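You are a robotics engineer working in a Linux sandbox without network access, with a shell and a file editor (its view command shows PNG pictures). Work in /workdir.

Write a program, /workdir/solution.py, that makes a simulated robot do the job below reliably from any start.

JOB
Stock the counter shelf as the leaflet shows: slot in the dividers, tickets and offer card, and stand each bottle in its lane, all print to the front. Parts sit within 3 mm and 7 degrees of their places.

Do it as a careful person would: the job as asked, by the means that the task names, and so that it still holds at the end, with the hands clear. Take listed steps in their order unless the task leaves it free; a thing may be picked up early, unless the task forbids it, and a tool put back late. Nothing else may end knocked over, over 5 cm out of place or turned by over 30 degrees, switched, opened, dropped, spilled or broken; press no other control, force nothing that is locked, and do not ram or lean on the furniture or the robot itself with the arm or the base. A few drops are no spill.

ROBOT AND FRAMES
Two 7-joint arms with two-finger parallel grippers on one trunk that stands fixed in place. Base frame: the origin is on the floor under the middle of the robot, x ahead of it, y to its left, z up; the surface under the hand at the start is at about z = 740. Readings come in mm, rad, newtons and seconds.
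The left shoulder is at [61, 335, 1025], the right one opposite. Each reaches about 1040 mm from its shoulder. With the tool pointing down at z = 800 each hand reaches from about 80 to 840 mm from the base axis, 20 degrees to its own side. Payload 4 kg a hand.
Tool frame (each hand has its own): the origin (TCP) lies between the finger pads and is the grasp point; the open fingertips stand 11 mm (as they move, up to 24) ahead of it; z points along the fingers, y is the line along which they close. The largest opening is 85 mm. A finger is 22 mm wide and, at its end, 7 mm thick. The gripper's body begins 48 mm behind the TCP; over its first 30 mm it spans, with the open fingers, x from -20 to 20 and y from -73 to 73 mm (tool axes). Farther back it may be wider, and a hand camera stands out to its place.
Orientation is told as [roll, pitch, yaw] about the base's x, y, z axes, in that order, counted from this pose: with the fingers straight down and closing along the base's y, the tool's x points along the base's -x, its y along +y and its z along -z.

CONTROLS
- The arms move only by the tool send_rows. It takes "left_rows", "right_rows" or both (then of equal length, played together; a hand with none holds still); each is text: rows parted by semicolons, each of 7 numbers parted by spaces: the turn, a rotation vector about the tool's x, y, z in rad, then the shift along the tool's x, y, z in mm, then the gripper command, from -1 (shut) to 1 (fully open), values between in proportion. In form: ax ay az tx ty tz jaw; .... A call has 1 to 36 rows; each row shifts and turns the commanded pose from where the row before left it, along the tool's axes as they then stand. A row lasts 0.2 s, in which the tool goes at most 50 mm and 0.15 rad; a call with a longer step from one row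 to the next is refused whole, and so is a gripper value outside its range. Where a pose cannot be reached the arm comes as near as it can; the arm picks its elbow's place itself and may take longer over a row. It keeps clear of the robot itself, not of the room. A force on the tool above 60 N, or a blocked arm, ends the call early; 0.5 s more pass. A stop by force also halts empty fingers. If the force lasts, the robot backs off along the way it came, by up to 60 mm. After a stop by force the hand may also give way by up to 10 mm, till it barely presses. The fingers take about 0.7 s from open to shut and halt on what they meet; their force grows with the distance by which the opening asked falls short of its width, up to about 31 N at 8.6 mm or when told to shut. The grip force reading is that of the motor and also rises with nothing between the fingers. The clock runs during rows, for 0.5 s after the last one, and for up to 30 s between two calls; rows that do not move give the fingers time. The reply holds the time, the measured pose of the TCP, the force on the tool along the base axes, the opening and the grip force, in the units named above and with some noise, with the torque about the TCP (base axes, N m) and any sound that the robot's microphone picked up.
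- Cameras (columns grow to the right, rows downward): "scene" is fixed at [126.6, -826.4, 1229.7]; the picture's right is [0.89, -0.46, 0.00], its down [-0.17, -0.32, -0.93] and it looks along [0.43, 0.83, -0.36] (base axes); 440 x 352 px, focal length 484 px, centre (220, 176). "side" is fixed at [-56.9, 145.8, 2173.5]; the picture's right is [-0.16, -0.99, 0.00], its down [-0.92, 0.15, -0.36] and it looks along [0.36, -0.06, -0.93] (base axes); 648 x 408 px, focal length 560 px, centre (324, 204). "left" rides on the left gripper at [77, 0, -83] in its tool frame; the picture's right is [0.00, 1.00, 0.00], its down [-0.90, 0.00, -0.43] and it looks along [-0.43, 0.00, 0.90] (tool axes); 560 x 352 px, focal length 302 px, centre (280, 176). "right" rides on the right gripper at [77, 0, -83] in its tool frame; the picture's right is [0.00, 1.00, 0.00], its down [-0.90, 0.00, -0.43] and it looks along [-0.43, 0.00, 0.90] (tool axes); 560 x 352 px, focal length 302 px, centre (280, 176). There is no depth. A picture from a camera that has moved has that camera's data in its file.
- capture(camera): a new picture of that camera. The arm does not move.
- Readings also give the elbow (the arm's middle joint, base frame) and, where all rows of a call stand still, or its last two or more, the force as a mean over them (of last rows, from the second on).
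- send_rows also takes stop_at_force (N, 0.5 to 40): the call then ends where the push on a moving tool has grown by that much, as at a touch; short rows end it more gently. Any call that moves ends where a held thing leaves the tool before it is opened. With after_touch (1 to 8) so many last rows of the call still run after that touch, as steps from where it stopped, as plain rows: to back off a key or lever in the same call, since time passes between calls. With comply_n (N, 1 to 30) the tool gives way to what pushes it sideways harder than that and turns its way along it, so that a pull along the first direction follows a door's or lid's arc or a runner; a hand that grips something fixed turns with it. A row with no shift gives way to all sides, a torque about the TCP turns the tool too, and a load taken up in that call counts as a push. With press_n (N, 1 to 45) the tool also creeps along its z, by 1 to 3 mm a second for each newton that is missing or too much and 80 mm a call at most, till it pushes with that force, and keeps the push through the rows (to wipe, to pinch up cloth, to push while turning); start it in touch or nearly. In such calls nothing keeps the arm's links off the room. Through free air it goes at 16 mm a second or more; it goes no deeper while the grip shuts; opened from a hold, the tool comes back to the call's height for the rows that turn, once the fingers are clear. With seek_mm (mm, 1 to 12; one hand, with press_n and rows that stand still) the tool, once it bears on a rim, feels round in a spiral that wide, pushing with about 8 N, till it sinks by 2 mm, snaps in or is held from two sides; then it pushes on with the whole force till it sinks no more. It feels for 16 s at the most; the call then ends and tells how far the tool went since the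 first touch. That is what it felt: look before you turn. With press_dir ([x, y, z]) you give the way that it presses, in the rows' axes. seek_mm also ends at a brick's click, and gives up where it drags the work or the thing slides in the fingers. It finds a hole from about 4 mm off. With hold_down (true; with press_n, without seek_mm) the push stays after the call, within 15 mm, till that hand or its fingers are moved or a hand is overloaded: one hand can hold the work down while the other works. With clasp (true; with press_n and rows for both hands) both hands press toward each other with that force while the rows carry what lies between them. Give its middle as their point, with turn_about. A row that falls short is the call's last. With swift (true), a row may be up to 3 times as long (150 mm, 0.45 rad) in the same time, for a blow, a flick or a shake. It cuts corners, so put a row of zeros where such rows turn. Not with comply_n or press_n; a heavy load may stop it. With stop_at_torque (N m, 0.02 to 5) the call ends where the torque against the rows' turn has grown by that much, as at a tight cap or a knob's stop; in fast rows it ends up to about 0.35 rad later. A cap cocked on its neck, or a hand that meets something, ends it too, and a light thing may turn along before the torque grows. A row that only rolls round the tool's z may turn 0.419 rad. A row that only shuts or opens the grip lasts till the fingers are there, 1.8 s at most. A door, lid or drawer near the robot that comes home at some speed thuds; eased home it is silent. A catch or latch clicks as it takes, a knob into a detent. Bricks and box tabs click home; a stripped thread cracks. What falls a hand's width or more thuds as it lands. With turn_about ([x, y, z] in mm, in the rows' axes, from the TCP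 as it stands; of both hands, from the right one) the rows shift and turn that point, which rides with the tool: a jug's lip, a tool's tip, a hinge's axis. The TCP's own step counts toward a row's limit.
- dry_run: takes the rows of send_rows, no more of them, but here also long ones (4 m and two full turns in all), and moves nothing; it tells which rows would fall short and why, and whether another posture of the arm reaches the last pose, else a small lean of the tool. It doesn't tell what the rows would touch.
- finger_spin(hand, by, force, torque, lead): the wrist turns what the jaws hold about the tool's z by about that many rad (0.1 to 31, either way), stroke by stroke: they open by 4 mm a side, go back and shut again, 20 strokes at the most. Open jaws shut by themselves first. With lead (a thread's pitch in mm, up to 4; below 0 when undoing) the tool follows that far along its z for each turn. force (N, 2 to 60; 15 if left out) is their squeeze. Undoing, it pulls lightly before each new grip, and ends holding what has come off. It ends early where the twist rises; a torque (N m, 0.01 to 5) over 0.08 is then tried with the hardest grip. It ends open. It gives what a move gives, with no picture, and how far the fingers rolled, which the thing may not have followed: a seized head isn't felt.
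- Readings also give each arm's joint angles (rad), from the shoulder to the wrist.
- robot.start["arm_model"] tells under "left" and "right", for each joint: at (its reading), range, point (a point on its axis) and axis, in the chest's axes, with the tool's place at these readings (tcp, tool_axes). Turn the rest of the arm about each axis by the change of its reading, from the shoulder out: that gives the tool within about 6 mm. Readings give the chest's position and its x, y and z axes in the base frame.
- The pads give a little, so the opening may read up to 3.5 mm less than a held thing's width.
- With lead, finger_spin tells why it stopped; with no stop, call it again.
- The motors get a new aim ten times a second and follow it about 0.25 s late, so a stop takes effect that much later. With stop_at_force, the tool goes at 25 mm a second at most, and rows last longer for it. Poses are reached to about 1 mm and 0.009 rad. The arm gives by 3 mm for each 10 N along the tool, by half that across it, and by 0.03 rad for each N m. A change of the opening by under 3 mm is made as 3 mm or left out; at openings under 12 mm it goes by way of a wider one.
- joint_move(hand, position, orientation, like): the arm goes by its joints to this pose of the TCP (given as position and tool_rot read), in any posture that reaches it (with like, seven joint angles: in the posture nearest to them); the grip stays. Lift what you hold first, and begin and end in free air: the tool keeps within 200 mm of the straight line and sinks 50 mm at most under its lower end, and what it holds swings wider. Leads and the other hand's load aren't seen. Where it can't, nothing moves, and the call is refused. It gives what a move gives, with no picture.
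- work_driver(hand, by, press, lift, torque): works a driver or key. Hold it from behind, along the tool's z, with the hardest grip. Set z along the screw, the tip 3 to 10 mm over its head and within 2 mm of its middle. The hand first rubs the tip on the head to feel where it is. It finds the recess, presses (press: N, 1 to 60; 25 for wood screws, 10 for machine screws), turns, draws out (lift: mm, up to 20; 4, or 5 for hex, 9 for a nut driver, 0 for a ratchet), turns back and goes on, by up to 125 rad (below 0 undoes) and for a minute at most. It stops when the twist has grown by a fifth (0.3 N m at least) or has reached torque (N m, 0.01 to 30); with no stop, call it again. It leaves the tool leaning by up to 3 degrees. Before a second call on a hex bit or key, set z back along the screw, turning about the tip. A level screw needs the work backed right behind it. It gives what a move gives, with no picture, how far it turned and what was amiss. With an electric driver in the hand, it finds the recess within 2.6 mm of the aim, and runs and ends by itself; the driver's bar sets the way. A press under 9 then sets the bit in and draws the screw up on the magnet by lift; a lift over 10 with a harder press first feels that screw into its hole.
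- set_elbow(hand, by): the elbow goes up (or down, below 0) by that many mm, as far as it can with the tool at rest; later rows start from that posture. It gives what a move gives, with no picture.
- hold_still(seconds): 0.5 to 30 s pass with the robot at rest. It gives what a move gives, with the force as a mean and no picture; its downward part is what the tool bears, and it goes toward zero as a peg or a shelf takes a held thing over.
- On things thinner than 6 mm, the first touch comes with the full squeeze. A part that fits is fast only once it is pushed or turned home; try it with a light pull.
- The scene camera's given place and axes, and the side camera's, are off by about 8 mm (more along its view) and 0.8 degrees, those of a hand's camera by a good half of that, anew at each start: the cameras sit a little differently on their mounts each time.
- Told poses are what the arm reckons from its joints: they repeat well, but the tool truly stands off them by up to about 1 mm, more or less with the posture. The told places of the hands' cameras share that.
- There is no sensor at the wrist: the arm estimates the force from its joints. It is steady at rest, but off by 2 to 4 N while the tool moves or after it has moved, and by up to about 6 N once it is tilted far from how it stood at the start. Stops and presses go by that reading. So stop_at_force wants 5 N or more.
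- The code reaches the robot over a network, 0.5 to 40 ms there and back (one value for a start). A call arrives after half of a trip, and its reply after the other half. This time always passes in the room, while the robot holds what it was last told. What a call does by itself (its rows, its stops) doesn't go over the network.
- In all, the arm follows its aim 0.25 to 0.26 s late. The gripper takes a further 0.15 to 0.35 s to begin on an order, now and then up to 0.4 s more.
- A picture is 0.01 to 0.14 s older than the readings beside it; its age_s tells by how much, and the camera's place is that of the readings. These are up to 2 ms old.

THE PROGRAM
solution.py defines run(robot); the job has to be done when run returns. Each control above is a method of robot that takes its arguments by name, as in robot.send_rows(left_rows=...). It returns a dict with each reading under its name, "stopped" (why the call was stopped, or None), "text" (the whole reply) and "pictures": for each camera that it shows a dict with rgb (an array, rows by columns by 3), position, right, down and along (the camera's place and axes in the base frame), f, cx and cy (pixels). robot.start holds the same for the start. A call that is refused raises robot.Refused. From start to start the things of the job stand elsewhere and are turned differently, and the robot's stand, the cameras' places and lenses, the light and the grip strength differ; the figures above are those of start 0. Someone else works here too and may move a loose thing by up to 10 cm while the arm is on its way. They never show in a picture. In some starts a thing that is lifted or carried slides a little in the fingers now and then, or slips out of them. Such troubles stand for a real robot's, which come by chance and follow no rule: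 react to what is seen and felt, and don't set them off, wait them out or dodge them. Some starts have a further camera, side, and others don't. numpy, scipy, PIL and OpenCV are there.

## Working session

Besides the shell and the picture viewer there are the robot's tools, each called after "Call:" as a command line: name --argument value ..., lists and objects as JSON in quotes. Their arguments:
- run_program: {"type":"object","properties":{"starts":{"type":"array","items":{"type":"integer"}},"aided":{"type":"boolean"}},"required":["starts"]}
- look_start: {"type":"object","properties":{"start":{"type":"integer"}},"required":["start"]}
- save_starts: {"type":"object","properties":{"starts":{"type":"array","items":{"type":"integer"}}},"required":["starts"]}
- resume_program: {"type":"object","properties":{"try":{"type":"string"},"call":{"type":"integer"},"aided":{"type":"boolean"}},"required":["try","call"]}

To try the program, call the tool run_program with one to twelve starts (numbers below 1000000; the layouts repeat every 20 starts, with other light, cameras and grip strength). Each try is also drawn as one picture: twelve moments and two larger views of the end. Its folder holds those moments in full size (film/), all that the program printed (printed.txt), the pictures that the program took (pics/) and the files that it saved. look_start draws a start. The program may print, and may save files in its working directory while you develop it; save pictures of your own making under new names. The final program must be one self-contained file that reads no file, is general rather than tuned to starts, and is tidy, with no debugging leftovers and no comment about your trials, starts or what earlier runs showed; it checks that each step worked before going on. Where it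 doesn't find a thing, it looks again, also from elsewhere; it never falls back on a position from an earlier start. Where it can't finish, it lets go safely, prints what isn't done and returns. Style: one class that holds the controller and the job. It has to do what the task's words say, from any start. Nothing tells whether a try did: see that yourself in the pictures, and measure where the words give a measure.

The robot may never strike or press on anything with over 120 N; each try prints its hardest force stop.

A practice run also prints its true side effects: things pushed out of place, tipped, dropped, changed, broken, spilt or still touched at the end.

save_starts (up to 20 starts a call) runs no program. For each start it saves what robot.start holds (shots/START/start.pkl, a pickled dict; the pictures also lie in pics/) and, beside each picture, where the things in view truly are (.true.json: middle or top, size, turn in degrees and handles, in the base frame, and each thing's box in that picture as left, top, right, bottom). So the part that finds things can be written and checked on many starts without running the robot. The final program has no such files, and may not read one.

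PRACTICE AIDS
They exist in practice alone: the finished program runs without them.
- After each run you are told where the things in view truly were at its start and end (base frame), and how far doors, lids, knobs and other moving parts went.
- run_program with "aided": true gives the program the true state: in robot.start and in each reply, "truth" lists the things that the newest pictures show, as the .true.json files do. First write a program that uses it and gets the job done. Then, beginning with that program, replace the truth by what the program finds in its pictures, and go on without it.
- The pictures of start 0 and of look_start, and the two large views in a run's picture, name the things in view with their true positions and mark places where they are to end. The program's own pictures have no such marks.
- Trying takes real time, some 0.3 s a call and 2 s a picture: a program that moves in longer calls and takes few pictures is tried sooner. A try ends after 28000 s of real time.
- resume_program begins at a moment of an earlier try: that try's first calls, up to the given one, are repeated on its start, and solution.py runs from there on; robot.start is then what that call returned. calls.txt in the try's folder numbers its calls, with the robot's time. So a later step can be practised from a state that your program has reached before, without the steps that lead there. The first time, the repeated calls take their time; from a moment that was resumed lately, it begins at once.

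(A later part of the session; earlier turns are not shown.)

```bash
cd /workdir && sed -n 1,300p src/d_job.py
```

```text
    # ---------------------------------------------------------------- knowing where things are

    def measure(self, thing, views, spread, scales=(3, 2, 1, 1), also=()):
        """Fits the thing, with what it carries, to the views.

        Returns how many more edge points are met than are needed, or 0 for a poor fit, which leaves its pose as it was.
        """
        before = thing.pose
        met, tried, backing = self.fit(views, [thing] + self.carried(thing), [(thing, spread), *also], scales)
        surplus = max(met.sum() - .38 * tried.sum() - 6, 0)
        surplus *= backing > (.15 if thing.kind in KINDS else .28 * .6 ** self.false_alarms)
        if not surplus:
            thing.pose = before
        return surplus

    def best_fit(self, thing, views, candidates, also=()):
        """Measures the thing from each candidate, a pose with its spread, and keeps the best fit if there is a good one."""
        blocks = [thing] + [block for block, _ in also]
        best, before = 25, [block.pose for block in blocks]
        outcome = before
        for guess, spread in candidates:
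            for block, pose in zip(blocks, before):
                block.pose = pose
            thing.pose = guess if thing.base is None else inv(self.where(thing.base)) @ guess
            surplus = self.measure(thing, views, spread + (1, 1, 1, 0, 0, 0), (4, 3, 2, 1, 1), also)
            if surplus > best:
                best, outcome = 1.08 * surplus, [block.pose for block in blocks]
        for block, pose in zip(blocks, outcome):
            block.pose = pose
        return outcome is not before

    def detect(self, thing, views, searches, also=()):
        """Looks for the thing by its colours, then by its edges. Each search is a stack of guessed poses and their spread."""
        hits = [(score, pose, spread) for guesses, spread in searches
                for pose, score in zip(*self.search(thing, views, guesses, spread)) if score > 0]
        candidates = [hit[1:] for hit in sorted(hits, key=lambda hit: -hit[0])[:5]]
        if thing.kind not in KINDS:  # colours tell little about where the shelf or the rack stands along its length
            candidates += [(pose @ frame((0, by, 0)), spread) for pose, spread in candidates[:1] for by in (-48, -32, -16, 16, 32, 48)]
        return self.best_fit(thing, views, candidates, also)

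    def scatter(self, posture, centre, size, turn=np.pi, count=50000):
        """A search for a thing that rests on the table in this posture."""
        places = np.c_[centre + self.rng.uniform(-1, 1, (count, 2)) * size, np.full(count, self.table)]
        return frame(places, np.outer(self.rng.uniform(-turn, turn, count), UP)) @ posture, resting(posture, 8, .12, 1.2)

    def pinpoint(self, part, views, centre):
        """Looks for a part that has fallen near this place and may lie in any way."""
        places, odds = (*centre, self.table) + self.rng.uniform((-200, -200, 0), (200, 200, 100), (400000, 3)), 1
        for view in views:
            pixels = self.pixels(view, apply(self.seen_from(view, np.eye(4)), places))
            odds = odds * (.01 + map_coordinates(self.explain(view, part.solids[0].colour), pixels.T[::-1], float, order=0))
        places = self.rng.choice(places, 100000, p=odds / odds.sum())
        guesses = frame(places, Rotation.random(len(places), self.rng).as_rotvec()) @ inv(middle_of(part.kind))
        return self.detect(part, views, [(guesses, ANYHOW)]) and self.orient(part, views, self.where(part))

    def orient(self, part, views, guess, also=()):
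        """Measures the part near the guessed pose, and settles which way round it is as far as its print shows."""
        return self.best_fit(part, views, [(pose, ANYHOW) for pose in guess @ flips(part.kind)], also)

    def locate(self, part):
        """Finds a stray part, ever farther from where it was lost, and then once more from close by."""
        for scope in range(10):
            centre, views = np.clip(self.lost_at + self.rng.uniform(-scope, scope, 2) * (25, 60), (330, -430), (700, 430)), []
            for _ in range(2):
                hand, part.pose = self.hands[int(centre[1] < 0)], None
                self.set_jaws(hand, 85)
                views += self.views_of(hand, centre, 330, (-10, 65, 140))
                if not self.pinpoint(part, views, centre):
                    break
                centre = self.lost_at = (part.pose @ middle_of(part.kind))[:2, 3]
            else:
                return
        raise TimeoutError(f"the {part.name} is nowhere to be seen")

    def find_bottles(self, views, centre, size):
        """Looks for the missing bottles, standing or lying, and once more when their neighbours are known."""
        postures = frame((CAP + 4) * UP), frame(20.5 * UP, (0, np.pi / 2, 0))
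        for _ in range(2):
            absent, progress = set(), False
            for bottle in self.things:
                if bottle.kind != "bottle" or bottle.pose is not None or bottle.colour in absent:
                    continue
                if self.detect(bottle, views, [self.scatter(posture, centre, size) for posture in postures]):
                    bottle.proof, progress = 0, True
                    self.read_label(bottle, views)
                else:
                    absent.add(bottle.colour)
            if not progress:
                return

    def read_label(self, bottle, views):
        """Adds up the proof that the label with the dark bands is where the model has it; else turns the model round."""
        for view, side in product(views, (-1, 1)):
            eye = inv(self.seen_from(view, self.where(bottle)))[:3, 3] + (0, 0, CAP - 80)
            facing = side * eye[0] / norm(eye) - .27
            if facing > 0:
                band, middle = (self.colours_at(view, bottle, [(side * (depth - y * y / 150), y, z - CAP)
                                                               for y in range(-12, 13, 3) for z in heights]).sum(1)
                                for depth, heights in ((16.8, (84, 88, 92)), (16.3, (52, 58, 64, 70))))
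                if min(len(band), len(middle)) > 16:
                    ratio = np.percentile(band, 30) / np.percentile(middle, 65)
                    bottle.proof += side * np.clip(ratio - .72, -.2, .2) * facing * 300 / norm(eye)
        if bottle.proof < 0:
            bottle.pose, bottle.proof = bottle.pose @ frame(turn=np.pi * UP), -bottle.proof
            return False
        return True

    def views_of(self, hand, point, distance=400, turns=(0, 100)):
        """Pictures of the place, from sides that vary from call to call."""
        heading = self.rng.uniform(10, 70)
        return [self.view_from(hand, (*point, self.table), distance, (heading + turn) * DEG * hand.side) for turn in turns]

    def recount(self, hand, point):
        """Finds the loose bottles about this place anew."""
        views = self.views_of(hand, point)
        for bottle in self.found():
            if (bottle.kind == "bottle" and bottle.base is None and norm(bottle.pose[:2, 3] - point) < 330
                    and not self.measure(bottle, views, resting(bottle.pose, 3, .1))):
                bottle.pose, self.lost_at = None, point
        self.find_bottles(views, point, 300)

    def level(self, stand):
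        stand.pose = frame((*stand.pose[:2, 3], self.table), yaw_of(stand.pose) * UP)

    def follow(self, stand, hand, view):
        """Measures the shelf or the rack. Returns whether it was in the view; if not, it is found from elsewhere."""
        self.level(stand)
        last, posture = stand.pose[:2, 3], frame(turn=turn_of(stand.pose))
        if self.measure(stand, [view], resting(posture, 3, .02, .1)) and norm(stand.pose[:2, 3] - last) < 4:
            return True
        for attempt in range(3):
            if self.detect(stand, self.views_of(hand, last), [self.scatter(posture, last, 120 + 60 * attempt, .6)]):
                self.false_alarms = self.false_alarms + 1 if norm(stand.pose[:2, 3] - last) < 2 else 0
                return False
        raise RuntimeError(f"the {stand.name} is nowhere to be seen")

    def follow_part(self, part, hand, view):
        """Measures a resting bottle, or what a flat part stands in. Returns whether it was in the view, much as expected."""
        if part.base is not None and not self.follow(part.base, hand, view):
            return False
        if part.kind in PLATES:
            return True
        if self.measure(part, [view], resting(part.pose, 3, .1, .03 if part.base else .7)):
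            return self.read_label(part, [view])
        self.attach(part, None)
        self.recount(hand, part.pose[:2, 3])
        return False

    def stands_in(self, hand, part, seat):
        """Whether the flat part is seen to stand in the seat, from one side or another. If not, it counts as lost."""
        part.base, part.pose = seat.base, seat.pose
        for turn in (0, np.pi, .6):
            view = self.face(hand, part, turn)
            if self.follow(seat.base, hand, view) and self.measure(part, [view], np.array([.1, 1.5, .05, .001, .01, .001])):
                return True
        self.lose(part)
        return False

    def follow_bottle_in_hand(self, hand, view):
        """Measures how the bottle sits in the fingers, in which it mostly just slides down."""
        if not self.measure(hand.load, [view], np.array([.1, .1, 4, .0004, .0004, .05])):
            self.measure(hand.load, [view], np.array([2, 2, 4, .01, .01, .05]), (5, 4, 3, 2, 1, 1))

    def face(self, hand, part, turn=0., lean=.3):
        """A picture of a standing part from before or behind it, whichever suits the arm, or else turned by more."""
        pose = self.where(part)
        heading = ((yaw_of(pose) * hand.side + np.pi / 4) % np.pi - np.pi / 4 + turn) * hand.side
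        return self.view_from(hand, pose[:3, 3] + PINCH * UP, 190, heading, lean)

    def survey(self, attempt):
        """Finds the shelf and the rack, calibrates the hand cameras on them, and finds the parts."""
        self.shelf.pose, self.rack.pose, views = None, None, []
        for hand in self.hands:
            hand.gain, hand.mount.pose, own = np.float32(1), np.eye(4), []
            for x, y, distance, heading, lean in ((480, 320, 440, 45, 0), (500, 300, 420, 150, 0), (470, 60, 400, 170, 0),
                                                  (470, 20, 400, 95, .3), (470, 0, 400, 15, 0)):
                x, y = (x, y) + self.rng.uniform(-40, 40, 2) * min(attempt, 2)
                own.append(self.view_from(hand, (x, y * hand.side, self.table), distance, heading * DEG * hand.side, lean))
            self.balance(hand, own)
            views += own
        free = [(hand.mount, np.array([4, 4, 6, .009, .009, .009])) for hand in self.hands]
        for stand in (self.shelf, self.rack):
            if not self.detect(stand, views[2:5] + views[7::2], [self.scatter(np.eye(4), (520, 0), 300, count=80000)], free):
                raise RuntimeError(f"the {stand.name} is not to be seen")
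            self.level(stand)
        free += [(stand, resting(stand.pose, 8, .1)) for stand in (self.shelf, self.rack)]
        free += [(view, np.array([.7, .7, .7, .001, .001, .001])) for view in views]
        met, tried, _ = self.fit(views, self.found(), free, (4, 3, 2, 1, 1))
        if (met < .4 * tried - 30).any():
            raise RuntimeError("the pictures of the shelf and the rack do not agree")
        self.table = self.shelf.pose[2, 3]
        self.read_rack(views)
        for hand, own in zip(self.hands, (views[:3], views[5:8])):
            self.find_bottles(own, (520, 340 * hand.side), (300, 280))
        for bottle in self.found():
            if bottle.kind == "bottle":
                self.read_label(bottle, views[3:5] + views[8:])
        for hand in self.hands[::-1] * 3:
            if len(self.found()) < len(self.things):
                self.recount(hand, self.beside(hand))
        return True

    def beside(self, hand):
        """A place on this hand's side of the shelf, varying from call to call."""
        return self.shelf.pose[:2, 3] + self.rng.uniform((-100, 240), (20, 400)) * (1, hand.side)

    def balance(self, hand, views):
        """Sets the camera's colour gains so that the table top, the commonest light colour on it, looks as in TOP."""
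        points = np.array(list(product(range(350, 720, 8), range(-500, 500, 8), [self.table])))
        colours = []
        for view in views:
            pixels = self.pixels(view, apply(self.seen_from(view, np.eye(4)), points))
            colours.append(view.rgb[tuple(pixels[(abs(pixels - view.centre) < view.centre - 1).all(1)].astype(int).T[::-1])])
        colours = np.concatenate(colours)
        top = np.median(colours[colours.sum(1) > np.median(colours.sum(1))], axis=0)
        for _ in range(4):
            top = np.median(colours[likeness(colours, top / .8) > .6], axis=0)
        hand.gain = np.float32(TOP / top)
        for view in views:
            view.rgb *= hand.gain

    def read_rack(self, views):
        """Tells the tickets apart by the colour of their borders."""
        tickets = [thing for thing in self.things if thing.kind == "ticket"]
        rim = [(x, y, z) for y in range(-24, 25, 3) for x, z in ((0, PINCH), (-1.2, PINCH - 1.5), (1.2, PINCH - 3), (1.2, PINCH - 8))]
        colours = [np.concatenate([self.colours_at(view, ticket, rim) for view in views]) for ticket in tickets]
        scores = [[likeness(seen, np.array(PRODUCTS[name][0]) * .85).mean() for name in LANES] for seen in colours]
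        for k, lane in zip(*linear_sum_assignment(np.log(np.array(scores) + .01), maximize=True)):
            tickets[k].colour, tickets[k].solids = LANES[lane], plate_solids("ticket", PRODUCTS[LANES[lane]][0])

    # ---------------------------------------------------------------- handling parts

    def pick(self, part, grip):
        """Lines up over the part until it is seen to stay put, and grips it."""
        hand = grip.hand
        hand.hold = grip.hold
        self.set_jaws(hand, hand.hold.gap)
        for _ in range(4):
            target = self.where(part) @ grip.pose
            self.travel(hand, raised(target, 56))
            if not self.follow_part(part, hand, self.look(hand)):
                raise RuntimeError(f"the {part.name} is not as it was")
            if apart(target, self.where(part) @ grip.pose)[0] < 4:
                break
        target = self.where(part) @ grip.pose
        self.line_up(hand, raised(target, 28))
        if self.play(hand, between(hand.pose, target, 8), stop_at_force=9):
            self.shift(hand, raised(hand.pose, 40))
            raise RuntimeError(f"the fingers met something at the {part.name}")
        self.line_up(hand, target)
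        self.set_jaws(hand, 0)
        part.origin = Record(base=part.base, pose=part.pose)
        if not hand.hold.least < hand.opening < hand.hold.gap - 8:
            self.lose(part)
            self.retrieve(hand, part, [part.origin])
            raise RuntimeError(f"the fingers missed the {part.name}")
        hand.load, part.base, part.pose, part.placed = part, hand, inv(grip.pose), False

    def let_go(self, hand, base=None):
        if hand.load is not None:
            self.attach(hand.load, base)
            hand.load = None
        self.set_jaws(hand, hand.hold.gap)
        self.shift(hand, self.aloft(hand.pose, self.bulk(hand)))

    def lower(self, hand, goal, height):
        """Lines the tool up this high over the goal and lowers it till it bears. Returns how far over the goal that is."""
        if not self.play(hand, between(hand.pose, raised(goal, height), 7), stop_at_force=8):
            self.line_up(hand, raised(goal, height))
            self.play(hand, [raised(goal, by) for by in (*range(height - 4, 4, -4), *np.arange(4, -7, -1.5))], stop_at_force=6)
        return hand.pose[2, 3] - goal[2, 3]

    def put(self, hand, seat):
        """Carries the held part over the seat, measures from high and low, lowers the part till it bears, and lets go."""
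        part, kind = hand.load, KINDS[hand.load.kind]
        asides = [(0, 0, 0), (0, 1.6, 0), (0, -1.6, 0), (1.2, 0, 0), (-1.2, 0, 0), (0, 3.2, 0), (0, -3.2, 0)]

        def over(height, across=0):
            return raised(self.where(seat) @ frame(np.add(asides[0], (across, 0, 0))) @ inv(part.pose), height)

        def as_expected(distance):
            before, view = over(0), self.look(hand)
            if part.kind == "bottle":
                self.follow_bottle_in_hand(hand, view)
            seen = seat.base is None or self.follow(seat.base, hand, view)
            return seen and np.less(apart(before, over(0)), (distance, distance / 50)).all()

        for _ in range(len(asides) + 1):
            if not any(grip.hand is hand and norm(turn_of(part.pose @ grip.pose)) < 17 * DEG
                       for grip in self.choices(part, self.where(seat), self.where(seat), hand.hold)):
                raise RuntimeError(f"the grip on the {part.name} does not suit its place")
            self.travel(hand, self.aloft(over(kind.hover), self.bulk(hand)))
            if not as_expected(8):
                continue
            if hand.pose[2, 3] > over(kind.hover + 20)[2, 3]:
                self.line_up(hand, over(hand.pose[2, 3] - over(0)[2, 3]))
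                if self.play(hand, between(hand.pose, over(kind.hover), 7), stop_at_force=8) or not as_expected(7):
                    continue
            early = self.lower(hand, over(0), kind.depth + 12)
            if early < kind.slack:
```

```bash
cd /workdir && sed -n 300,600p src/d_job.py
```

```text
            if early < kind.slack:
                self.let_go(hand, seat.base)
                part.pose = seat.pose
                return
            if kind.depth < 20:
                # In so shallow a slot a part that has slid down in the fingers bears like one that missed: the rim tells.
                self.shift(hand, raised(hand.pose, kind.depth + 6))
                slid = self.lower(hand, over(kind.depth, across=4), 15)
                if slid > 2:
                    part.pose = part.pose @ frame(-slid * UP)
                if early - slid < kind.slack:
                    continue
            asides.append(asides.pop(0))
        raise RuntimeError(f"the {part.name} does not go into its place")

    def deliver(self, hand, seat):
        """Puts the held part in the seat, and looks for it if it slips out on the way."""
        part = hand.load
        try:
            self.put(hand, seat)
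        except RuntimeError as setback:
            if part.pose is not None:
                raise
            print("Setback:", setback)
            self.retrieve(hand, part, [part.origin or seat, seat])

    def retrieve(self, hand, part, seats):
        """Looks whether a lost flat part stands in one of the seats, or a lost bottle is on the table."""
        point = self.lost_at
        self.let_go(hand)
        if part.kind == "bottle":
            return self.recount(hand, point)
        for seat in seats:
            if norm(self.where(seat)[:2, 3] - point) < 60 and self.stands_in(hand, part, seat):
                break
        self.lost_at = point

    # ---------------------------------------------------------------- regaining stray parts

    def touch(self, part, grip):
        """Lines the tool up behind the grip on a stray part, and feels its way there."""
        hand = grip.hand
        hand.hold = grip.hold
        self.set_jaws(hand, hand.hold.gap)
        self.travel(hand, part.pose @ grip.pose @ frame(-45 * UP))
        self.measure(part, [self.look(hand)], np.array([.4, .4, .4, .001, .001, .001]), (2, 1))
        self.line_up(hand, part.pose @ grip.pose @ frame(-32 * UP))
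        if self.play(hand, part.pose @ grip.pose @ frame(np.outer(np.r_[-29:-5:4, -5:3:.7], UP)), stop_at_force=6):
            # A finger that has landed on the part's rim slips off it when the tool is wiggled.
            self.play(hand, hand.pose @ frame([(0, 2.5 * np.sin(phase), 2.5) for phase in np.linspace(0, 2 * np.pi, 25)]))

    def back_off(self, hand, distance):
        self.shift(hand, hand.pose @ frame(-distance * UP), 12)

    def take_up(self, part, grip):
        hand = grip.hand
        self.touch(part, grip)
        self.set_jaws(hand, hand.hold.shut)
        if hand.hold.least < hand.opening < hand.hold.gap - 3:
            self.attach(part, hand)
            hand.load = part
        else:
            self.set_jaws(hand, hand.hold.gap)
        self.back_off(hand, 45)

    def drag(self, part):
        """Presses the shut fingers on a part that leaves no room for a grip, and slides it toward the open."""
        spots = surface_spots(part.solids, 400, self.rng)
        points, middle = apply(part.pose, spots[:, :3]), (part.pose @ middle_of(part.kind))[:3, 3]
        turns = frame(turn=np.outer(np.arange(12) * 30 * DEG + yaw_of(self.shelf.pose), UP)) @ DOWN
        tools = (frame(points[spots[:, 3:6] @ part.pose[2, :3] > .3])[:, None] @ turns).reshape(-1, 4, 4)
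        grip = self.access(part, [make_hold(0, 0, inv(part.pose) @ tools, norm(tools[:, :3, 3] - middle, axis=1) / 20)])
        if grip is None:
            raise RuntimeError(f"no finger gets at the {part.name}")
        heights, tool = self.relief(0, 0, part) - 3, part.pose @ grip.pose
        halo = points + 13 * turns[:, None, :3, 0]

        def crowding(shift):
            way = frame(np.outer((.3, .6, 1), shift))
            near_edge = apply(inv(self.rack.pose), (middle + shift)[None])[0, 0] < -75
            return (near_edge + (not self.clear(heights, way @ tool, self.body(0))) + norm(shift) / 4000
                    - 3 * self.above(heights, apply(way, points)).mean() - self.above(heights, halo + shift).mean())

        shifts = unit(self.rng.normal(size=(60, 3)) * (1, 1, 0)) * self.rng.uniform(8, 40, (60, 1))
        self.touch(part, grip)
        pressed = raised(grip.hand.pose, -1.5)
        self.play(grip.hand, [pressed])
        self.play(grip.hand, between(pressed, frame(min(shifts, key=crowding)) @ pressed, 4), stop_at_force=12)
        self.back_off(grip.hand, 45)

    def examine(self, holder):
        """Measures, with both cameras, how the part sits in the fingers. Returns whether it is sure which way round."""
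        part, guest = holder.load, self.other(holder)
        turns = frame(turn=Rotation.random(3000, self.rng).as_rotvec())
        sights = turns[:, :3, :3] @ SIGHT
        costs = 3 * abs(abs(sights[:, 0]) - .92) - .4 * sights[:, 0] + .3 * sights @ part.pose[2, :3]
        self.meet(holder, middle_of(part.kind) @ turns[costs.argsort()] @ frame(140 * UP - CAMERA - 250 * SIGHT), 85)
        views, held = [self.look(guest), self.look(holder)], part.pose
        if not any(self.orient(part, views, holder.pose @ frame(turn=(0, swing * DEG, 0)) @ held, [(views[0], ANYHOW * (.4, .4, .4, .02, .02, .02))])
                   for swing in (0, 20, -20, 40, -40, 60, -60, 80, -80)):
            raise RuntimeError(f"the {part.name} is not seen in the {holder.name} hand")
        if part.kind == "bottle":
            part.proof = 0
            self.read_label(part, views)
            return part.proof > .04
        if holder.opening < 6:  # held by its faces, it lies flat between the pads
            normal = part.pose[:3, 0]
            part.pose = frame(turn=np.cross(normal, (0, np.sign(normal[1]), 0))) @ part.pose
            part.pose[1, 3] = 0
        if part.kind == "divider":
            part.pose = min(part.pose @ flips(part.kind), key=lambda pose: pose[2, 2])
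        return part.kind == "divider" or inv(self.seen_from(views[0], self.where(part)))[0, 3] < 0

    def fitting(self, hand, part, goal, poses, costs):
        """Yields those of the tool poses, the easiest first, with which the hand can put the part in place and see it."""
        keep = (poses[:, 2, 2] < -.5) & (poses[:, 2, 0] > -.35)
        hold = Record(gap=holds_of(part.kind)[0].gap, poses=poses[keep], costs=costs[keep] + poses[keep, 2, 0] ** 2)
        return (grip.pose for grip in self.choices(part, goal, goal, hold) if grip.hand is hand)

    def hand_over(self, giver, goal):
        """The other hand takes the part: so that it can put it in place, or else so that its top stays free."""
        part, taker = giver.load, self.other(giver)
        first, *others = holds_of(part.kind)
        hold = others[0] if part.kind == "bottle" and giver.hold is first else first
        passing = hold.poses[np.argsort(hold.costs + 2 * abs(hold.poses[:, 2, 2]))]
        pose = self.meet(giver, chain(self.fitting(taker, part, goal, hold.poses, hold.costs), passing), hold.gap + 5)
        try:
            if self.play(taker, between(taker.pose, self.where(part) @ pose, 7), stop_at_force=8):
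                raise RuntimeError(f"the {taker.name} hand met something at the {part.name}")
            self.line_up(taker, self.where(part) @ pose)
            self.set_jaws(taker, 0)
            if not hold.least < taker.opening < hold.gap - 8:
                self.set_jaws(taker, hold.gap + 5)
                raise RuntimeError(f"the {taker.name} hand missed the {part.name}")
            giver.load, taker.load, taker.hold, part.base, part.pose = None, part, hold, taker, inv(pose)
            self.set_jaws(giver, giver.hold.gap)
        finally:
            self.back_off(giver if taker.load else taker, 120)

    def regain(self, part, step, attempt):
        """One move toward holding a stray part as it is put in place. Returns whether it is so held."""
        if all(hand.load is not part for hand in self.hands):
            part.base = None
            self.locate(part)
            grip = self.access(part, holds_of(part.kind))
            if grip is None or attempt % 4 == 3:
                self.drag(part)
                return False
            self.take_up(part, grip)
        for _ in range(4):
            hand, goal = part.base, self.where(step)
            if hand is None:
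                raise RuntimeError(f"the fingers missed the {part.name}")
            sure = self.examine(hand)
            if hand.hold.gap != holds_of(part.kind)[0].gap or not list(self.fitting(hand, part, goal, inv(part.pose)[None], np.zeros(1))):
                self.hand_over(hand, goal)
            elif sure:
                return True
        return False

    # ---------------------------------------------------------------- the job

    def stopovers(self, part, goal):
        """Yields free seats where the bottle can be stood on its way to the goal: its own spot, or one on the shelf."""
        source, heights = self.where(part), self.relief(2, 0, part)
        corners = apply(source, vertices(part))
        seats = [Record(base=None, pose=frame((*corners[:, :2].mean(0), corners[:, 2].min() + CAP), k * 20 * DEG * UP)) for k in range(18)]
        if not lying(source):
            seats += [Record(base=self.shelf, pose=frame((x, lane * PITCH, FLOOR + CAP))) for x, lane in product((ROW, -ROW), range(-2, 3))]
        for seat in seats:
            if self.clear(heights, raised(self.where(seat), 60 if seat.base else 3), vertices(part)):
                onward = self.plan(part, self.where(seat), goal)
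                grip = onward and self.plan(part, source, self.where(seat))
                if grip:
                    yield Record(part=part, seat=seat, grip=grip, cost=grip.cost + onward.cost / 2)

    def next_move(self, step, parts):
        """One of the parts, where to put it and by which grip, or None. A lying bottle is stood up first."""
        goal = self.where(step)
        for part in sorted(parts, key=lambda part: (lying(self.where(part)), apart(self.where(part), goal)[0])):
            grip = not lying(self.where(part)) and self.plan(part, self.where(part), goal)
            if grip:
                return Record(part=part, seat=step, grip=grip)
            moves = list(self.stopovers(part, goal)) if part.kind == "bottle" else []
            if moves:
                return min(moves, key=lambda move: move.cost)
        return None

    def stray(self, part):
        return part.pose is None or any(hand.load is part for hand in self.hands) or part.kind in PLATES and part.base is None

    def seated(self, step):
        """Whether the step's bottle was last seen well within its tolerance."""
        middle = frame(-CAP / 2 * UP)
        return np.less(apart(self.where(step) @ middle, self.where(step.part) @ middle), (2, 4.5 * DEG)).all()

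    def inspect(self, step):
        """Whether the step's part is seen in its place from close by."""
        part = step.part
        for _ in range(4):
            if part.pose is None or apart(self.where(part), self.where(step))[0] > 20:
                break
            if part.kind in PLATES:
                return self.stands_in(step.hand, part, step)
            self.attach(part, self.shelf)
            if self.follow_part(part, step.hand, self.face(step.hand, part, lean=-.3)):
                return self.seated(step)
        return False

    def advance(self, step, attempt):
        """Moves one part toward the step's place, or looks for what is lacking to do so. Returns whether it is there."""
        if step.part is not None and step.part.placed:
            return True
        parts = [part for part in self.things if (part.kind, part.colour) == (step.kind, step.colour) and not part.placed]
        strays = sorted(filter(self.stray, parts), key=lambda part: part.base is None)
        move = None if strays else self.next_move(step, parts)
        if move is None:
            part, seat = (strays or parts)[0], step
            self.persist(self.regain, part, step)
        else:
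            part, seat, hand = move.part, move.seat, move.grip.hand
            if part.kind == "bottle" and part.proof < .04 and attempt < 4:
                self.follow_part(part, hand, self.face(hand, part, attempt * np.pi))
                return False
            self.pick(part, move.grip)
        step.part, step.hand = part, part.base
        self.deliver(step.hand, seat)
        self.false_alarms = 0
        part.placed = self.inspect(step)
        return part.placed

    @staticmethod
    def persist(action, *arguments):
        """Repeats the action, which is told the number of its attempt, till it reports success."""
        for attempt in range(10):
            try:
                if action(*arguments, attempt):
                    return
            except RuntimeError as setback:
                print("Setback:", setback)
        raise TimeoutError("there were too many setbacks")

    def review(self, steps, attempt):
        """Looks over the bottles on the shelf and sets right those that have been disturbed."""
        hand = steps[-1 - attempt].hand
        views = self.views_of(hand, self.shelf.pose[:2, 3])
        if not self.follow(self.shelf, hand, views[-1]):
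            return False
        for step in steps:
            if not (self.measure(step.part, views, resting(step.pose, 2, .05, .03)) and self.seated(step)):
                step.part.placed = self.inspect(step)
                self.persist(self.advance, step)
        return True

    def leaflet(self):
        """The steps in their order. The lying bottles lead each row, as standing ones would be in the hand's way."""
        def step(kind, colour, x, y, floor=FLOOR, turn=0.):
            return Record(kind=kind, colour=colour, base=self.shelf, pose=frame((x, y, floor + KINDS[kind].drop), turn * UP), part=None)

        return ([step("divider", None, 0, (1.5 - k) * PITCH, turn=np.pi / 2) for k in range(4)]
                + [step("ticket", LANES[k], RAIL, (2 - k) * PITCH) for k in range(5)]
                + [step("bottle", LANES[k], x, (2 - k) * PITCH) for x in (ROW, -ROW) for k in (4, 3, 0, 1, 2)]
                + [step("card", None, POST, 0, 161)])

    def withdraw(self, hand):
        """Takes the hand clear; what it still holds is lowered till it bears and let go."""
        if hand.load is not None:
            self.play(hand, between(hand.pose, raised(hand.pose, self.table - hand.pose[2, 3]), 7), stop_at_force=6)
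            self.let_go(hand)
        self.park(hand)

    def work(self):
        steps = self.leaflet()
        try:
            self.persist(self.survey)
            for step in steps:
                if step.kind == "card":
                    self.persist(self.review, [step for step in steps if step.kind == "bottle"])
                self.persist(self.advance, step)
        except TimeoutError as reason:
            undone = [f"{step.colour or ''} {step.kind}".strip() for step in steps if not (step.part and step.part.placed)]
            print(f"Stopped, as {reason}. Not done: {', '.join(undone)}.")
        for hand in sorted(self.hands, key=lambda hand: hand.load is not None):
            with suppress(RuntimeError):
                self.withdraw(hand)


def run(robot):
    Stocker(robot).work()
```

```bash
cd /workdir && cat src/b_see.py
```

```text
    # ---------------------------------------------------------------- models and pictures

    def add(self, name, kind, solids, colour=None):
        """A thing that is not yet found. Its pose counts from its base: a thing, a hand or None."""
        thing = Record(name=name, kind=kind, colour=colour, solids=solids, pose=None, base=None, origin=None, placed=False, proof=0.)
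        self.things.append(thing)
        return thing

    def where(self, thing):
        return thing.pose if thing.base is None else self.where(thing.base) @ thing.pose

    def attach(self, thing, base):
        pose = self.where(thing)
        thing.base, thing.pose = base, pose if base is None else inv(self.where(base)) @ pose

    def lose(self, part):
        self.lost_at = self.where(part)[:2, 3]
        part.base = part.pose = None

    def found(self):
        return [thing for thing in self.things if thing.pose is not None and (thing.base is None or thing.base.pose is not None)]

    def carried(self, thing):
        return [other for other in self.things if other.base is thing and other.pose is not None]

    def look(self, hand):
        return self.make_view(hand, self.robot.capture(camera=hand.name)["pictures"][hand.name])

    def make_view(self, hand, picture):
        pose = np.eye(4)
        pose[:3, :3] = Rotation.from_matrix(np.array([picture[k] for k in ("right", "down", "along")]).T).as_matrix()
        pose[:3, 3] = picture["position"]
        view = Record(pose=pose, mount=hand.mount, f=picture["f"], centre=np.array([picture["cx"], picture["cy"]]) - .5,
                      rgb=np.asarray(picture["rgb"], np.float32) * hand.gain)
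        view.nearness = view.usual = np.zeros(view.rgb.shape[:2], np.float32)
        view.hidden = self.cover(view, hand_solids(round(hand.opening)), hand.pose, 9)
        return view

    @staticmethod
    def pixels(view, points):
        """Where points in the camera's frame lie in its picture."""
        return points[..., :2] / np.maximum(points[..., 2:], 1) * view.f + view.centre

    def seen_from(self, view, pose):
        return inv(view.pose @ view.mount.pose) @ pose

    def cover(self, view, solids, pose, margin=1):
        """The mask of the pixels that these solids cover."""
        mask = np.zeros(view.rgb.shape[:2], np.uint8)
        for part in solids:
            points = apply(self.seen_from(view, pose), part.points)
            if points[:, 2].mean() > 20:
                cv2.fillConvexPoly(mask, cv2.convexHull(self.pixels(view, points).round().astype(np.int32)), 1)
        return cv2.dilate(mask, np.ones((margin, margin), np.uint8)) > 0

    def trace(self, view, pixels):
        """Inverse depth (0 for none) and colour of the models at bundles of pixels, shaped (n, k, 2)."""
        flat = ((pixels - view.centre) / view.f).astype(np.float32)
        rays, low, high = np.dstack([flat, np.ones_like(flat[..., 0])]), flat.min(1), flat.max(1)
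        nearness, colour = np.zeros(rays.shape[:2]), np.zeros(rays.shape)
        for thing in self.found():
            pose, up = self.seen_from(view, self.where(thing)), self.where(thing)[2, :3]
            for part in thing.solids:
                corners = apply(pose, part.points)
                corners = corners[:, :2] / np.maximum(corners[:, 2:], 1)
                near = np.flatnonzero(((high > corners.min(0)) & (low < corners.max(0))).all(1))
                planes = part.planes @ inv(pose) if len(near) else np.zeros((0, 4))
                front = planes[:, 3] > 0
                if not front.any():
                    continue
                slopes = (-planes[:, :3] / planes[:, 3:]).astype(np.float32)
                entries = rays[near] @ slopes[front].T
                entry = entries.min(2)
                i, k = np.nonzero(entry > np.maximum(nearness[near], (rays[near] @ slopes[~front].T).max(2)))
                light = .6 + .4 * np.maximum(part.planes[front, :3] @ up, 0)
                nearness[near[i], k] = entry[i, k]
                colour[near[i], k] = light[entries[i, k].argmin(1), None] * part.colour
        return nearness, colour

    def colours_at(self, view, thing, points):
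        """The picture's colours at those of the thing's surface points that can be seen."""
        points = apply(self.seen_from(view, self.where(thing)), np.array(points, float))
        pixels = self.pixels(view, points)
        keep = (abs(pixels - view.centre) < view.centre - 1).all(1)
        keep &= self.trace(view, pixels[:, None])[0][:, 0] * (points[:, 2] - 1.5) < 1
        cells = tuple(pixels[keep].round().astype(int).T[::-1])
        return view.rgb[cells][~view.hidden[cells]]

    # ---------------------------------------------------------------- finding things by colour

    def explain(self, view, sought):
        """Notes how near the known things are at each pixel, and how much it looks like them, the table or the floor.

        Returns a blurred map of where the sought colour stands out from all these.
        """
        rows, columns = view.hidden.shape
        nearness, colour = self.trace(view, np.mgrid[:columns, :rows].T.reshape(-1, np.gcd(columns, 16), 2))
        shades, like = colour.sum(2).round().reshape(rows, columns), np.float32(likeness(view.rgb, sought, .3))
        view.nearness = cv2.erode(np.float32(nearness).reshape(rows, columns), None)
        view.usual = 8 * cv2.blur(like ** 2 * (shades == 0), (151, 151)) ** 2 * (shades == 0)
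        for shade in np.unique(shades):
            seen = view.rgb[shades == shade]
            view.usual[shades == shade] += likeness(seen, np.divide(np.median(seen, axis=0) if shade else TOP, .8))
        return cv2.blur(like ** 2 / (like + view.usual + 1e-6), (21, 21))

    def search(self, thing, views, guesses, spread):
        """Distinct poses near the guesses where the colours of the thing and its parts fit best, and their scores."""
        spots = np.float32(surface_spots(thing.solids + [solid(apply(other.pose, part.points), part.colour)
                                                         for other in self.carried(thing) for part in other.solids], 300, self.rng))
        colours, group = np.unique(spots[:, 6:], axis=0, return_inverse=True)
        members, maps, tumbled = np.eye(len(colours), dtype=np.float32)[group.ravel()], [], spread is ANYHOW
        for view in views:
            hidden = view.hidden.copy()
            for other in self.found():
                if other is not thing and other.kind == "bottle":
                    hidden |= self.cover(view, other.solids, self.where(other))
            rgb = cv2.GaussianBlur(view.rgb, (0, 0), .8)
            layers = np.float32([likeness(rgb, colour, .3 * tumbled) for colour in colours])
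            layers = [*(layers ** 2 / (layers + view.usual + 1e-6)), np.where(hidden, 1, view.nearness)]
            maps.append(np.pad(layers, ((0, 0), (1, 1), (1, 1)), constant_values=1))

        def score(poses, count):
            """A resting thing has to show each of its colours; a tumbled one has to fill its outline in each view."""
            total, seen, filled = 0, 0, np.minimum(apply(poses, spots[:24, :3])[..., 2].min(1) + 4 - self.table, 0) / 10
            for view, layers in zip(views, maps):
                relative = np.float32(self.seen_from(view, poses))
                points = apply(relative, spots[:count, :3])
                depth = np.maximum(points[..., 2], 10)
                facing = -(spots[:count, 3:6] @ relative[:, :3, :3].transpose(0, 2, 1) * points).sum(2) / depth
                column, row = np.clip(self.pixels(view, points) + 1.5, 0, np.array(layers.shape[:0:-1]) - 1).astype(int).T
                areas = np.maximum(facing, 0) * (layers[-1, row.T, column.T] * (depth - 3) < 1)
                values, shown = layers[group.ravel()[:count], row.T, column.T], areas > .25
                gain = ((values - .25) * areas).mean(1)
                filled += gain / np.sqrt(abs(gain) + .02)
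                total, seen = total + values * shown @ members[:count], seen + shown @ members[:count]
            return filled if tumbled else (seen * np.log((.03 + total / (seen + 1e-6)) / .22)).sum(1) / count

        def distinct(poses, scores, count):
            probes, left, kept = apply(poses, spots[:12, :3]), scores.copy(), []
            while len(kept) < count and left.max() > -np.inf:
                kept.append(left.argmax())
                left[norm(probes - probes[kept[-1]], axis=2).max(1) < 2 * spread[:3].max()] = -np.inf
            return poses[kept], scores[kept]

        scores = np.concatenate([score(guesses[k:k + 10000], 24) for k in range(0, len(guesses), 10000)])
        poses = guesses[np.argsort(-scores)[:2000]]
        poses, scores = distinct(poses, score(poses, 120), 24)
        rounds = 24 if tumbled else 7
        for size, count in zip(np.geomspace(1.1, .18, rounds), np.geomspace(20, 6, rounds)):
            steps = self.rng.normal(size=(len(poses), 24, 6)) * spread * size
            steps[:, 0] = 0
            trials = poses[:, None] @ frame(steps[..., :3], steps[..., 3:])
            scores = score(trials.reshape(-1, 4, 4), 300).reshape(len(poses), -1)
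            poses, scores = distinct(trials[np.arange(len(poses)), scores.argmax(1)], scores.max(1), count)
        return poses, scores

    # ---------------------------------------------------------------- measuring things by their edges

    def outline(self, view, thing, margin):
        """Points on the thing's visible edges in the camera's frame, and the edges' normals in the picture."""
        pose = self.seen_from(view, self.where(thing))
        ends = []
        for part in thing.solids:
            one, two = (part.planes @ inv(pose)[:, 3] > 0)[part.faces.T]
            ends.append(part.points[part.edges[(one != two) | (one & two & part.sharp)]])
        ends = apply(pose, np.concatenate(ends))
        lengths = norm(np.diff(ends[..., :2] / np.maximum(ends[..., 2:], 80), axis=1)[:, 0], axis=1) * view.f
        marks = np.arange(1, lengths.sum(), max(3, lengths.sum() / 2500))
        k = np.searchsorted(lengths.cumsum(), marks)
        along = ends[k, 1] - ends[k, 0]
        points = ends[k, 1] - along * ((lengths.cumsum()[k] - marks) / lengths[k])[:, None]
        pixels = self.pixels(view, points)
        normals = unit(self.pixels(view, points + .01 * along) - pixels)[:, ::-1] * (1, -1)
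        keep = (points[:, 2] > 30) & (abs(pixels - view.centre) < view.centre - margin).all(1)
        keep[keep] = ~view.hidden[tuple(pixels[keep].round().astype(int).T[::-1])]
        keep[keep] = self.trace(view, pixels[keep, None])[0][:, 0] * (points[keep, 2] - .6) < 1
        return points[keep], normals[keep]

    def match(self, view, thing, scale):
        """Slides the colour profile that is expected across each edge over the picture, up to 3 * scale pixels.

        Returns the edge points, their normals, the shifts that fit best and their weights.
        """
        points, normals = self.outline(view, thing, 4 * scale + 2)
        if len(points) == 0:
            return points, normals, np.zeros(0), np.zeros(0)
        across = self.pixels(view, points)[:, None] + normals[:, None] * (np.arange(28) - 13.5)[:, None] * scale / 2
        rgb = cv2.GaussianBlur(view.rgb, (0, 0), .6 * scale) if scale > 1 else view.rgb
        beside = normals[:, None, ::-1] * (scale, -scale)
        seen = np.mean([cv2.remap(rgb, np.float32(across + k * beside), None, cv2.INTER_CUBIC, borderMode=cv2.BORDER_REPLICATE)
                        for k in (-1, 0, 1)], axis=0)
        nearness, expected = self.trace(view, across[:, 6:-6])
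        behind = np.repeat(np.stack([seen[:, 2:6].mean(1), seen[:, -6:-2].mean(1)], 1), 8, axis=1)
        expected = np.where(nearness[..., None] > 0, expected, behind)
        # A vivid colour is told by its hue, as its brightness depends much on the light.
        own = np.where(nearness[:, 7:8] > nearness[:, 8:9], expected[:, 7], expected[:, 8])
        muting = np.eye(3) - np.einsum("n,ni,nk->nik", .85 * (np.ptp(own, axis=1) > 88), unit(own), unit(own))
        seen, expected = seen @ muting, expected @ muting
        telling = (abs(expected[:, 7] - expected[:, 8]).max(1) > 18) & (nearness[:, 7:9].max(1) > 0)
        wanted = gaussian_filter1d(np.diff(expected[telling], axis=1), 1.6, axis=1)
        slopes = gaussian_filter1d(np.diff(seen[telling], axis=1), .75, axis=1)
        windows = np.lib.stride_tricks.sliding_window_view(slopes, 15, axis=1)
        focus = np.exp(-.5 * (np.arange(-7, 8) / 4.4) ** 2)
        power = np.einsum("nkc,k->n", wanted ** 2, focus)[:, None]
        contrast = np.einsum("nsck,k->ns", windows ** 2, focus)
        fits = np.einsum("nsck,nkc,k->ns", windows, wanted, focus) / np.sqrt(power * (contrast + .05 * power + 6))
        rows, best = np.arange(len(fits)), fits[:, 1:-1].argmax(1) + 1
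        before, peak, after = (fits[rows, best + k] for k in (-1, 0, 1))
        shifts = (best - 6 + .5 * (before - after) / np.minimum(before - 2 * peak + after, -1e-3)) * scale / 2
        weights = np.clip((peak - .55) / .35, 0, 1) * (peak >= np.maximum(before, after))
        return points[telling], normals[telling], shifts, weights

    def fit(self, views, things, free, scales=(3, 2, 1, 1)):
        """Adjusts the free poses (of things, views or camera mounts, each with its uncertainty) to the edges.

        Returns, for each view, how many edge points are met and how many were looked for, and the share that is met
        of those edges that tell where the first free pose is, in the direction between its x and y where this is least.
        """
        stiffness = np.concatenate([spread for _, spread in free]) ** -2.
        moved = np.zeros(len(stiffness))
        for scale in scales:
            found = []
            for (number, view), thing in product(enumerate(views), things):
                points, normals, shifts, weights = self.match(view, thing, scale)
                pulls = np.c_[normals, -(normals * points[:, :2]).sum(1) / points[:, 2]] * view.f / points[:, 2:]
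                slopes = np.zeros((len(points), len(free), 6))
                for k, (block, _) in enumerate(free):
                    if block is view or block is view.mount:
                        slopes[:, k] = -np.c_[pulls, np.cross(points, pulls)]
                    elif block is thing or block is thing.base:
                        back = inv(self.seen_from(view, self.where(block)))
                        turned = pulls @ back[:3, :3].T
                        slopes[:, k] = np.c_[turned, np.cross(apply(back, points), turned)]
                found.append((slopes.reshape(len(points), len(moved)), shifts, weights, np.full(len(points), number)))
            slopes, shifts, weights, numbers = map(np.concatenate, zip(*found))
            step = np.zeros(len(moved))
            for width in (3, 2, 1.5, 1, .7, .5, .5):
                trust = weights / (1 + ((slopes @ step - shifts) / (width * scale)) ** 2) / scale ** 2
                step = np.linalg.solve(slopes.T * trust @ slopes + np.diag(stiffness),
                                       slopes.T @ (trust * shifts) - stiffness * moved)
            moved += step
            for (block, _), change in zip(free, step.reshape(-1, 6)):
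                block.pose = block.pose @ frame(change[:3], change[3:])
        met = (weights > 0) & (abs(slopes @ step - shifts) < 1)
        own, known = slopes[:, :2], np.diag(4 * stiffness[:2])
        backing = eigvalsh(own.T * met @ own + known, own.T @ own + known)[0]
        return np.bincount(numbers, met, len(views)), np.bincount(numbers, minlength=len(views)), backing
```

```bash
cd /workdir && cat src/z_dev.py src/x_exp2.py src/x_drop.py src/x_plates.py build.py ed.py r.sh lg.sh l.sh mkstate.py
```

```text
# ======== development only
import pickle, time, traceback, os
np.set_printoptions(precision=1,suppress=True,linewidth=200)
LOG=open('log.txt','w',buffering=1); T0=time.time(); ST=Record(t=0,truth=[],n=0,calls=0,reply=None,depth=0,last=None)
def log(*a): LOG.write('%4.0f c%d '%(ST.t,ST.calls)+' '.join(str(x) for x in a)+'\n')
def desc(p): return '%s y%.1f t%.1f'%(np.round(p[:3,3],1),np.degrees(np.arctan2(-p[0,1],p[1,1])),np.degrees(np.arccos(np.clip(p[2,2],-1,1))))
MID={'shelf':87,'bottle':75-CAP,'divider':-18,'ticket':-10,'card':-29}
def terr(s,t):
    if t.kind not in MID or t.pose is None: return ''
    p=s.where(t); c=apply(p,np.array([[0,0,MID[t.kind]]]))[0]
    T=[x for x in ST.truth if t.kind in x['name'].split()[-1]]
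    if not T: return ''
    x=min(T,key=lambda x:norm(c-x['centre']))
    if norm(c-x['centre'])>40: return 'T?'
    return 'Terr %s %.0f tt%s'%(c-x['centre'],(np.degrees(np.arctan2(-p[0,1],p[1,1]))-x['yaw']-90+180)%360-180,x['tilt'])
def overlay(e,v,things,z=2):
    im=cv2.resize(np.uint8(v.rgb.clip(0,255))[:,:,::-1],None,fx=z,fy=z,interpolation=cv2.INTER_CUBIC)
    for t in things:
        P,N,s,w=e.match(v,t,1)
        for u,ok in zip((e.pixels(v,P)+.5)*z-.5,(w>0)&(abs(s)<1)): cv2.circle(im,tuple(int(round(a)) for a in u),1,(0,255,0) if ok else (255,0,255),-1)
    return im
class Wrap:
    def __init__(s,r): s.r=r; s.start=r.start; s.Refused=r.Refused
    def __getattr__(s,name):
        def f(**k):
            r=getattr(s.r,name)(**k); ST.calls+=1
            if r.get('truth'): ST.truth=r['truth']
            if 't' in r: ST.t=r['t']; ST.reply=r
            if name=='dry_run':
                if 'short' in r['text']: log('DRY',r['text'][:260].replace('\n',' | '))
            elif r.get('stopped'): log('  stopped:',r['stopped'][:75],[r[h+'_grip_width'] for h in SIDES],[r[h+'_position'] for h in SIDES if h+'_rows' in k])
            snd=[x for x in r['text'].split('\n') if 'sound' in x or 'heard' in x]
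            if snd: log('  SOUND',snd)
            return r
        return f
class Dev(Stocker):
    def look(s,hand):
        v=super().look(hand); ST.n+=1; v.n=ST.n; ST.last=v
        q=ST.reply[hand.name+'_joint angles']; st,tw=s.strain(hand,hand.pose[None])
        log(' look#%d'%v.n,hand.name,desc(hand.pose@DOWN),'w',hand.opening,'q567',np.round(q[4:],1),'model %.1f s%.2f'%(tw[0],st[0]))
        os.makedirs('v',exist_ok=True)
        pickle.dump(dict(rgb=np.uint8((v.rgb/hand.gain).round().clip(0,255)),gain=hand.gain,pose=v.pose,mount=hand.mount.pose,f=v.f,centre=v.centre,hand=hand.name,tool=hand.pose,opening=hand.opening,truth=ST.truth,table=s.table,
            things=[(t.name,t.kind,t.colour,t.pose,t.base and t.base.name) for t in s.things]),open('v/%03d.pkl'%v.n,'wb'))
        return v
    def fit(s,views,things,free,scales=(3,2,1,1)):
        b=free[0][0].pose; r=super().fit(views,things,free,scales); t=free[0][0]; d=inv(b)@t.pose
        if len(free)>4: log('  calib',np.round(100*r[0]/(r[1]+1)),[(h.mount.pose[:3,3],turn_of(h.mount.pose)*1e3) for h in s.hands],desc(s.shelf.pose),terr(s,s.shelf),desc(s.rack.pose))
        elif r[0].sum()>.35*r[1].sum() or len(scales)<5: log('  fit',t.name,'%d/%d b%.2f'%(r[0].sum(),r[1].sum(),r[2]),'d',d[:3,3],np.degrees(turn_of(d)),desc(s.where(t)) if len(views)>1 or t.base is None and norm(d[:3,3])>3 else '',terr(s,t))
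        return r
    def search(s,t,*a):
        r=super().search(t,*a); log('  search',t.name,np.round(r[1][:3]*100),desc(r[0][0])) if r[1][0]>0 else 0; return r
    def pick(s,part,grip):
        hand=grip.hand; log('PICK',part.name,part.colour,hand.name,'%.2f'%part.proof,desc(s.where(part)),'grip',desc(grip.pose@DOWN)); super().pick(part,grip); log('  held w',hand.opening,terr(s,part))
    def let_go(s,hand,base=None):
        p=hand.load
        if p: log('  release',desc(inv(s.where(base))@s.where(p) if base else s.where(p)),'F',ST.reply[hand.name+'_ft_force'],terr(s,p))
        super().let_go(hand,base)
    def follow_bottle_in_hand(s,hand,view):
        super().follow_bottle_in_hand(hand,view); p=hand.load
        log('  LOAD',hand.name,'w',hand.opening,'in tool',desc(DOWN@p.pose),'world tilt %.0f'%np.degrees(np.arccos(s.where(p)[2,2])),terr(s,p))
    def lower(s,hand,goal,height):
        r=super().lower(hand,goal,height); log('  LOWER %.1f'%r,terr(s,hand.load)); return r
    def inspect(s,step):
        r=super().inspect(step); part=step.part; d=inv(s.where(step))@s.where(part) if part.pose is not None else np.eye(4); log('INSPECT',part.name,r,d[:3,3],np.degrees(turn_of(d)),terr(s,part),'real %.0f cpu %.0f'%(time.time()-T0,time.process_time())) if norm(d[:3,3])<50 else 0; return r
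    def locate(s,p):
        super().locate(p); log('LOCATE',p.name,p.colour,desc(p.pose),'slope %.0f'%np.degrees(np.arccos(abs(p.pose[2,0]))),terr(s,p),'#%d'%ST.n)
    def touch(s,p,g):
        super().touch(p,g); log('TOUCH',g.hand.name,'gap',g.hold.gap,'tilt %.0f'%np.degrees(np.arccos(-g.hand.pose[2,2])),'at',(inv(p.pose@g.pose)@g.hand.pose)[:3,3],'F',ST.reply[g.hand.name+'_ft_force'],terr(s,p))
    def take_up(s,p,g):
        super().take_up(p,g); log('TAKEN',g.hand.opening,g.hand.load is p)
    def examine(s,h):
        p=h.load; b=p.pose; r=super().examine(h); d=inv(b@middle_of(p.kind))@p.pose@middle_of(p.kind); log('EXAMINE',h.name,h.opening,r,d[:3,3],np.degrees(turn_of(d)),terr(s,p),'#%d'%ST.n); return r
    def hand_over(s,h,goal):
        p=h.load; super().hand_over(h,goal); log('HANDED',p.base.name,p.base.opening,desc(inv(p.pose)@DOWN))
    def read_label(s,b,v):
        r=super().read_label(b,v)
        if not r: log('  label flipped',b.name,'%.2f'%b.proof,terr(s,b))
        return r
def final(s):
    T={}
    for cam in ('scene','side'):
        with suppress(Exception): T.update({(x['name'],tuple(x['centre'])):x for x in s.robot.capture(camera=cam).get('truth') or []})
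    sh=[x for x in T.values() if x['name']=='counter shelf']
    if not sh or s.shelf.pose is None: return
    P=frame((*sh[0]['centre'][:2],740),yaw_of(s.shelf.pose)*UP); o=[]
    for st in Stocker.leaflet(s):
        c=apply(P@st.pose,np.array([[0,0,MID[st.kind]]]))[0]; x=min(T.values(),key=lambda x:norm(c-x['centre'])); d=P[:3,:3].T@(x['centre']-c)
        a=(x['yaw']-sh[0]['yaw']+180)%360-180
        o.append(st.kind[0]+('?' if norm(d)>20 else '(%.1f,%.1f|%d)'%(*d[:2],a) if st.kind=='bottle' else '%.1f'%norm(d)))
    log('FINAL',*o)
_print=print
def print(*a): log('PRINT',*a); _print(*a)
def run(robot):
    try: s=Dev(Wrap(robot)); s.work(); final(s)
    except Exception: log(traceback.format_exc()); _print(traceback.format_exc()[-500:])
    log('END real %.0f'%(time.time()-T0))

def work(s):
    s.survey(0); L,R=s.hands; R.parked=True; p=[t for t in s.things if t.name=='divider 3'][0]; step=s.leaflet()[1]
    loc=s.locate; n=[0]
    def locate(p):
        n[0]+=1
        if n[0]>3: raise TimeoutError
        if n[0]>1: loc(p)
    s.locate=locate; s.lost_at=p.pose[:2,3]
    s.persist(s.advance,step); s.park(L); s.park(R)
Dev.work=work

DR=Record(arm=False,rng=np.random.default_rng(int(time.time())))
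_move=Dev.move; _pick=Dev.pick; _adv=Dev.advance
def pick(s,part,grip):
    _pick(s,part,grip); DR.arm=not hasattr(part,'dropped') and DR.rng.random()<{'divider':.55,'ticket':.7,'card':1,'bottle':.3}[part.kind]
def move(s,hand,poses):
    if not (DR.arm and hand.load and len(poses)>12): return _move(s,hand,poses)
    DR.arm=False; hand.load.dropped=1; k=DR.rng.integers(2,min(len(poses),32)); poses=np.array([*poses,*[poses[-1]]*4])[:k+4]; a=s.rows(hand,poses); hand.jaw=hand.hold.gap/42.5-1
    s.read(s.robot.send_rows(**{hand.name+'_rows':';'.join(a[:k]+s.rows(hand,poses)[k:])})); log('DROP',hand.load.name,k,desc(poses[k+1]))
    s.lose(hand.load); hand.load=None; raise RuntimeError('dropped')
Dev.pick=pick; Dev.move=move

Dev.leaflet=lambda e:[s for s in Stocker.leaflet(e) if s.kind!='bottle']
import sys
parts=['a_head','b_init','b_see','c_move','d_job']+([] if 'final' in sys.argv else ['z_dev'])
s=''.join(open(f'src/{p}.py').read() for p in parts)
for a in sys.argv[1:]:
    if a!='final': s+=open(f'src/x_{a}.py').read()
open('solution.py','w').write(s)
compile(s,'solution.py','exec')
def sub(f,a,b,n=1):
    s=open(f).read(); assert s.count(a)>=1,(f,a); assert n==0 or s.count(a)==n,(f,a,s.count(a)); open(f,'w').write(s.replace(a,b))
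def swap(f,start,end,new):
    s=open(f).read(); i=s.index(start); k=s.index(end,i+1) if end else len(s); open(f,'w').write(s[:i]+new+s[k:])
A='src/a_head.py'; B='src/b_see.py'; I='src/b_init.py'; C='src/c_move.py'; D='src/d_job.py'; Z='src/z_dev.py'
#!/bin/bash
./lg.sh ${1:-$(ls runs | tail -1 | cut -c1-3)} "DROP|LOCATE|TOUCH|TAKEN|EXAM|HANDED|PRINT|left the|END|INSPECT|FINAL|rror|SOUND$2" ${3:-135}
#!/bin/bash
# lg.sh RUN PATTERN : condensed logs
for d in runs/$1*; do echo "== $d"; grep -E "$2" $d/log.txt | sed -E 's/in tool//; s/grip .* (t[0-9.]+)$/grip \1/; s/ T\?//; s/  +/ /g; s/\[ /[/g; s/ \]/]/g' | cut -c1-${3:-130}; done
#!/bin/bash
# l.sh RUN_START FROM_CALL TO_CALL [EXCLUDE] [width]
awk -v a=$2 -v b=$3 '{c=substr($2,2)+0; if(c>=a&&c<=b)print}' runs/$1/log.txt | grep -vE "${4:-look#|search}" | sed -E 's/  +/ /g; s/\[ /[/g; s/ \]/]/g; s/stopped: stopped in (row [0-9]+).{0,20}: the (force|held)[^[]*/stop \1 \2 /; s/ T\?//; s/^ *[0-9]+ //' | cut -c1-${5:-115}
"python mkstate.py RUN -> src/x_state.py : survey replaced by the saved state of that run"
from rp import *
run=sys.argv[1]; d=data(run,int(sys.argv[2]) if len(sys.argv)>2 else 11); H={}
for n in range(11,400):
    x=data(run,n); H.setdefault(x['hand'],(x['mount'],x['gain']))
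    if len(H)==2: break
open('src/x_state.py','w').write('''
def _survey(s,attempt):
    things,s.table,H=pickle.loads(%r)
    by={t.name:t for t in s.things}
    for name,kind,col,pose,base in things:
        t=by[name]; t.pose=pose; t.base=base and by[base]; t.colour=col; t.proof=.1
        if kind=='ticket': t.solids=plate_solids(kind,PRODUCTS[col][0])
    for h in s.hands: h.mount.pose,h.gain=H[h.name]
    return True
Dev.survey=_survey
'''%pickle.dumps((d['things'],d['table'],H)))
```

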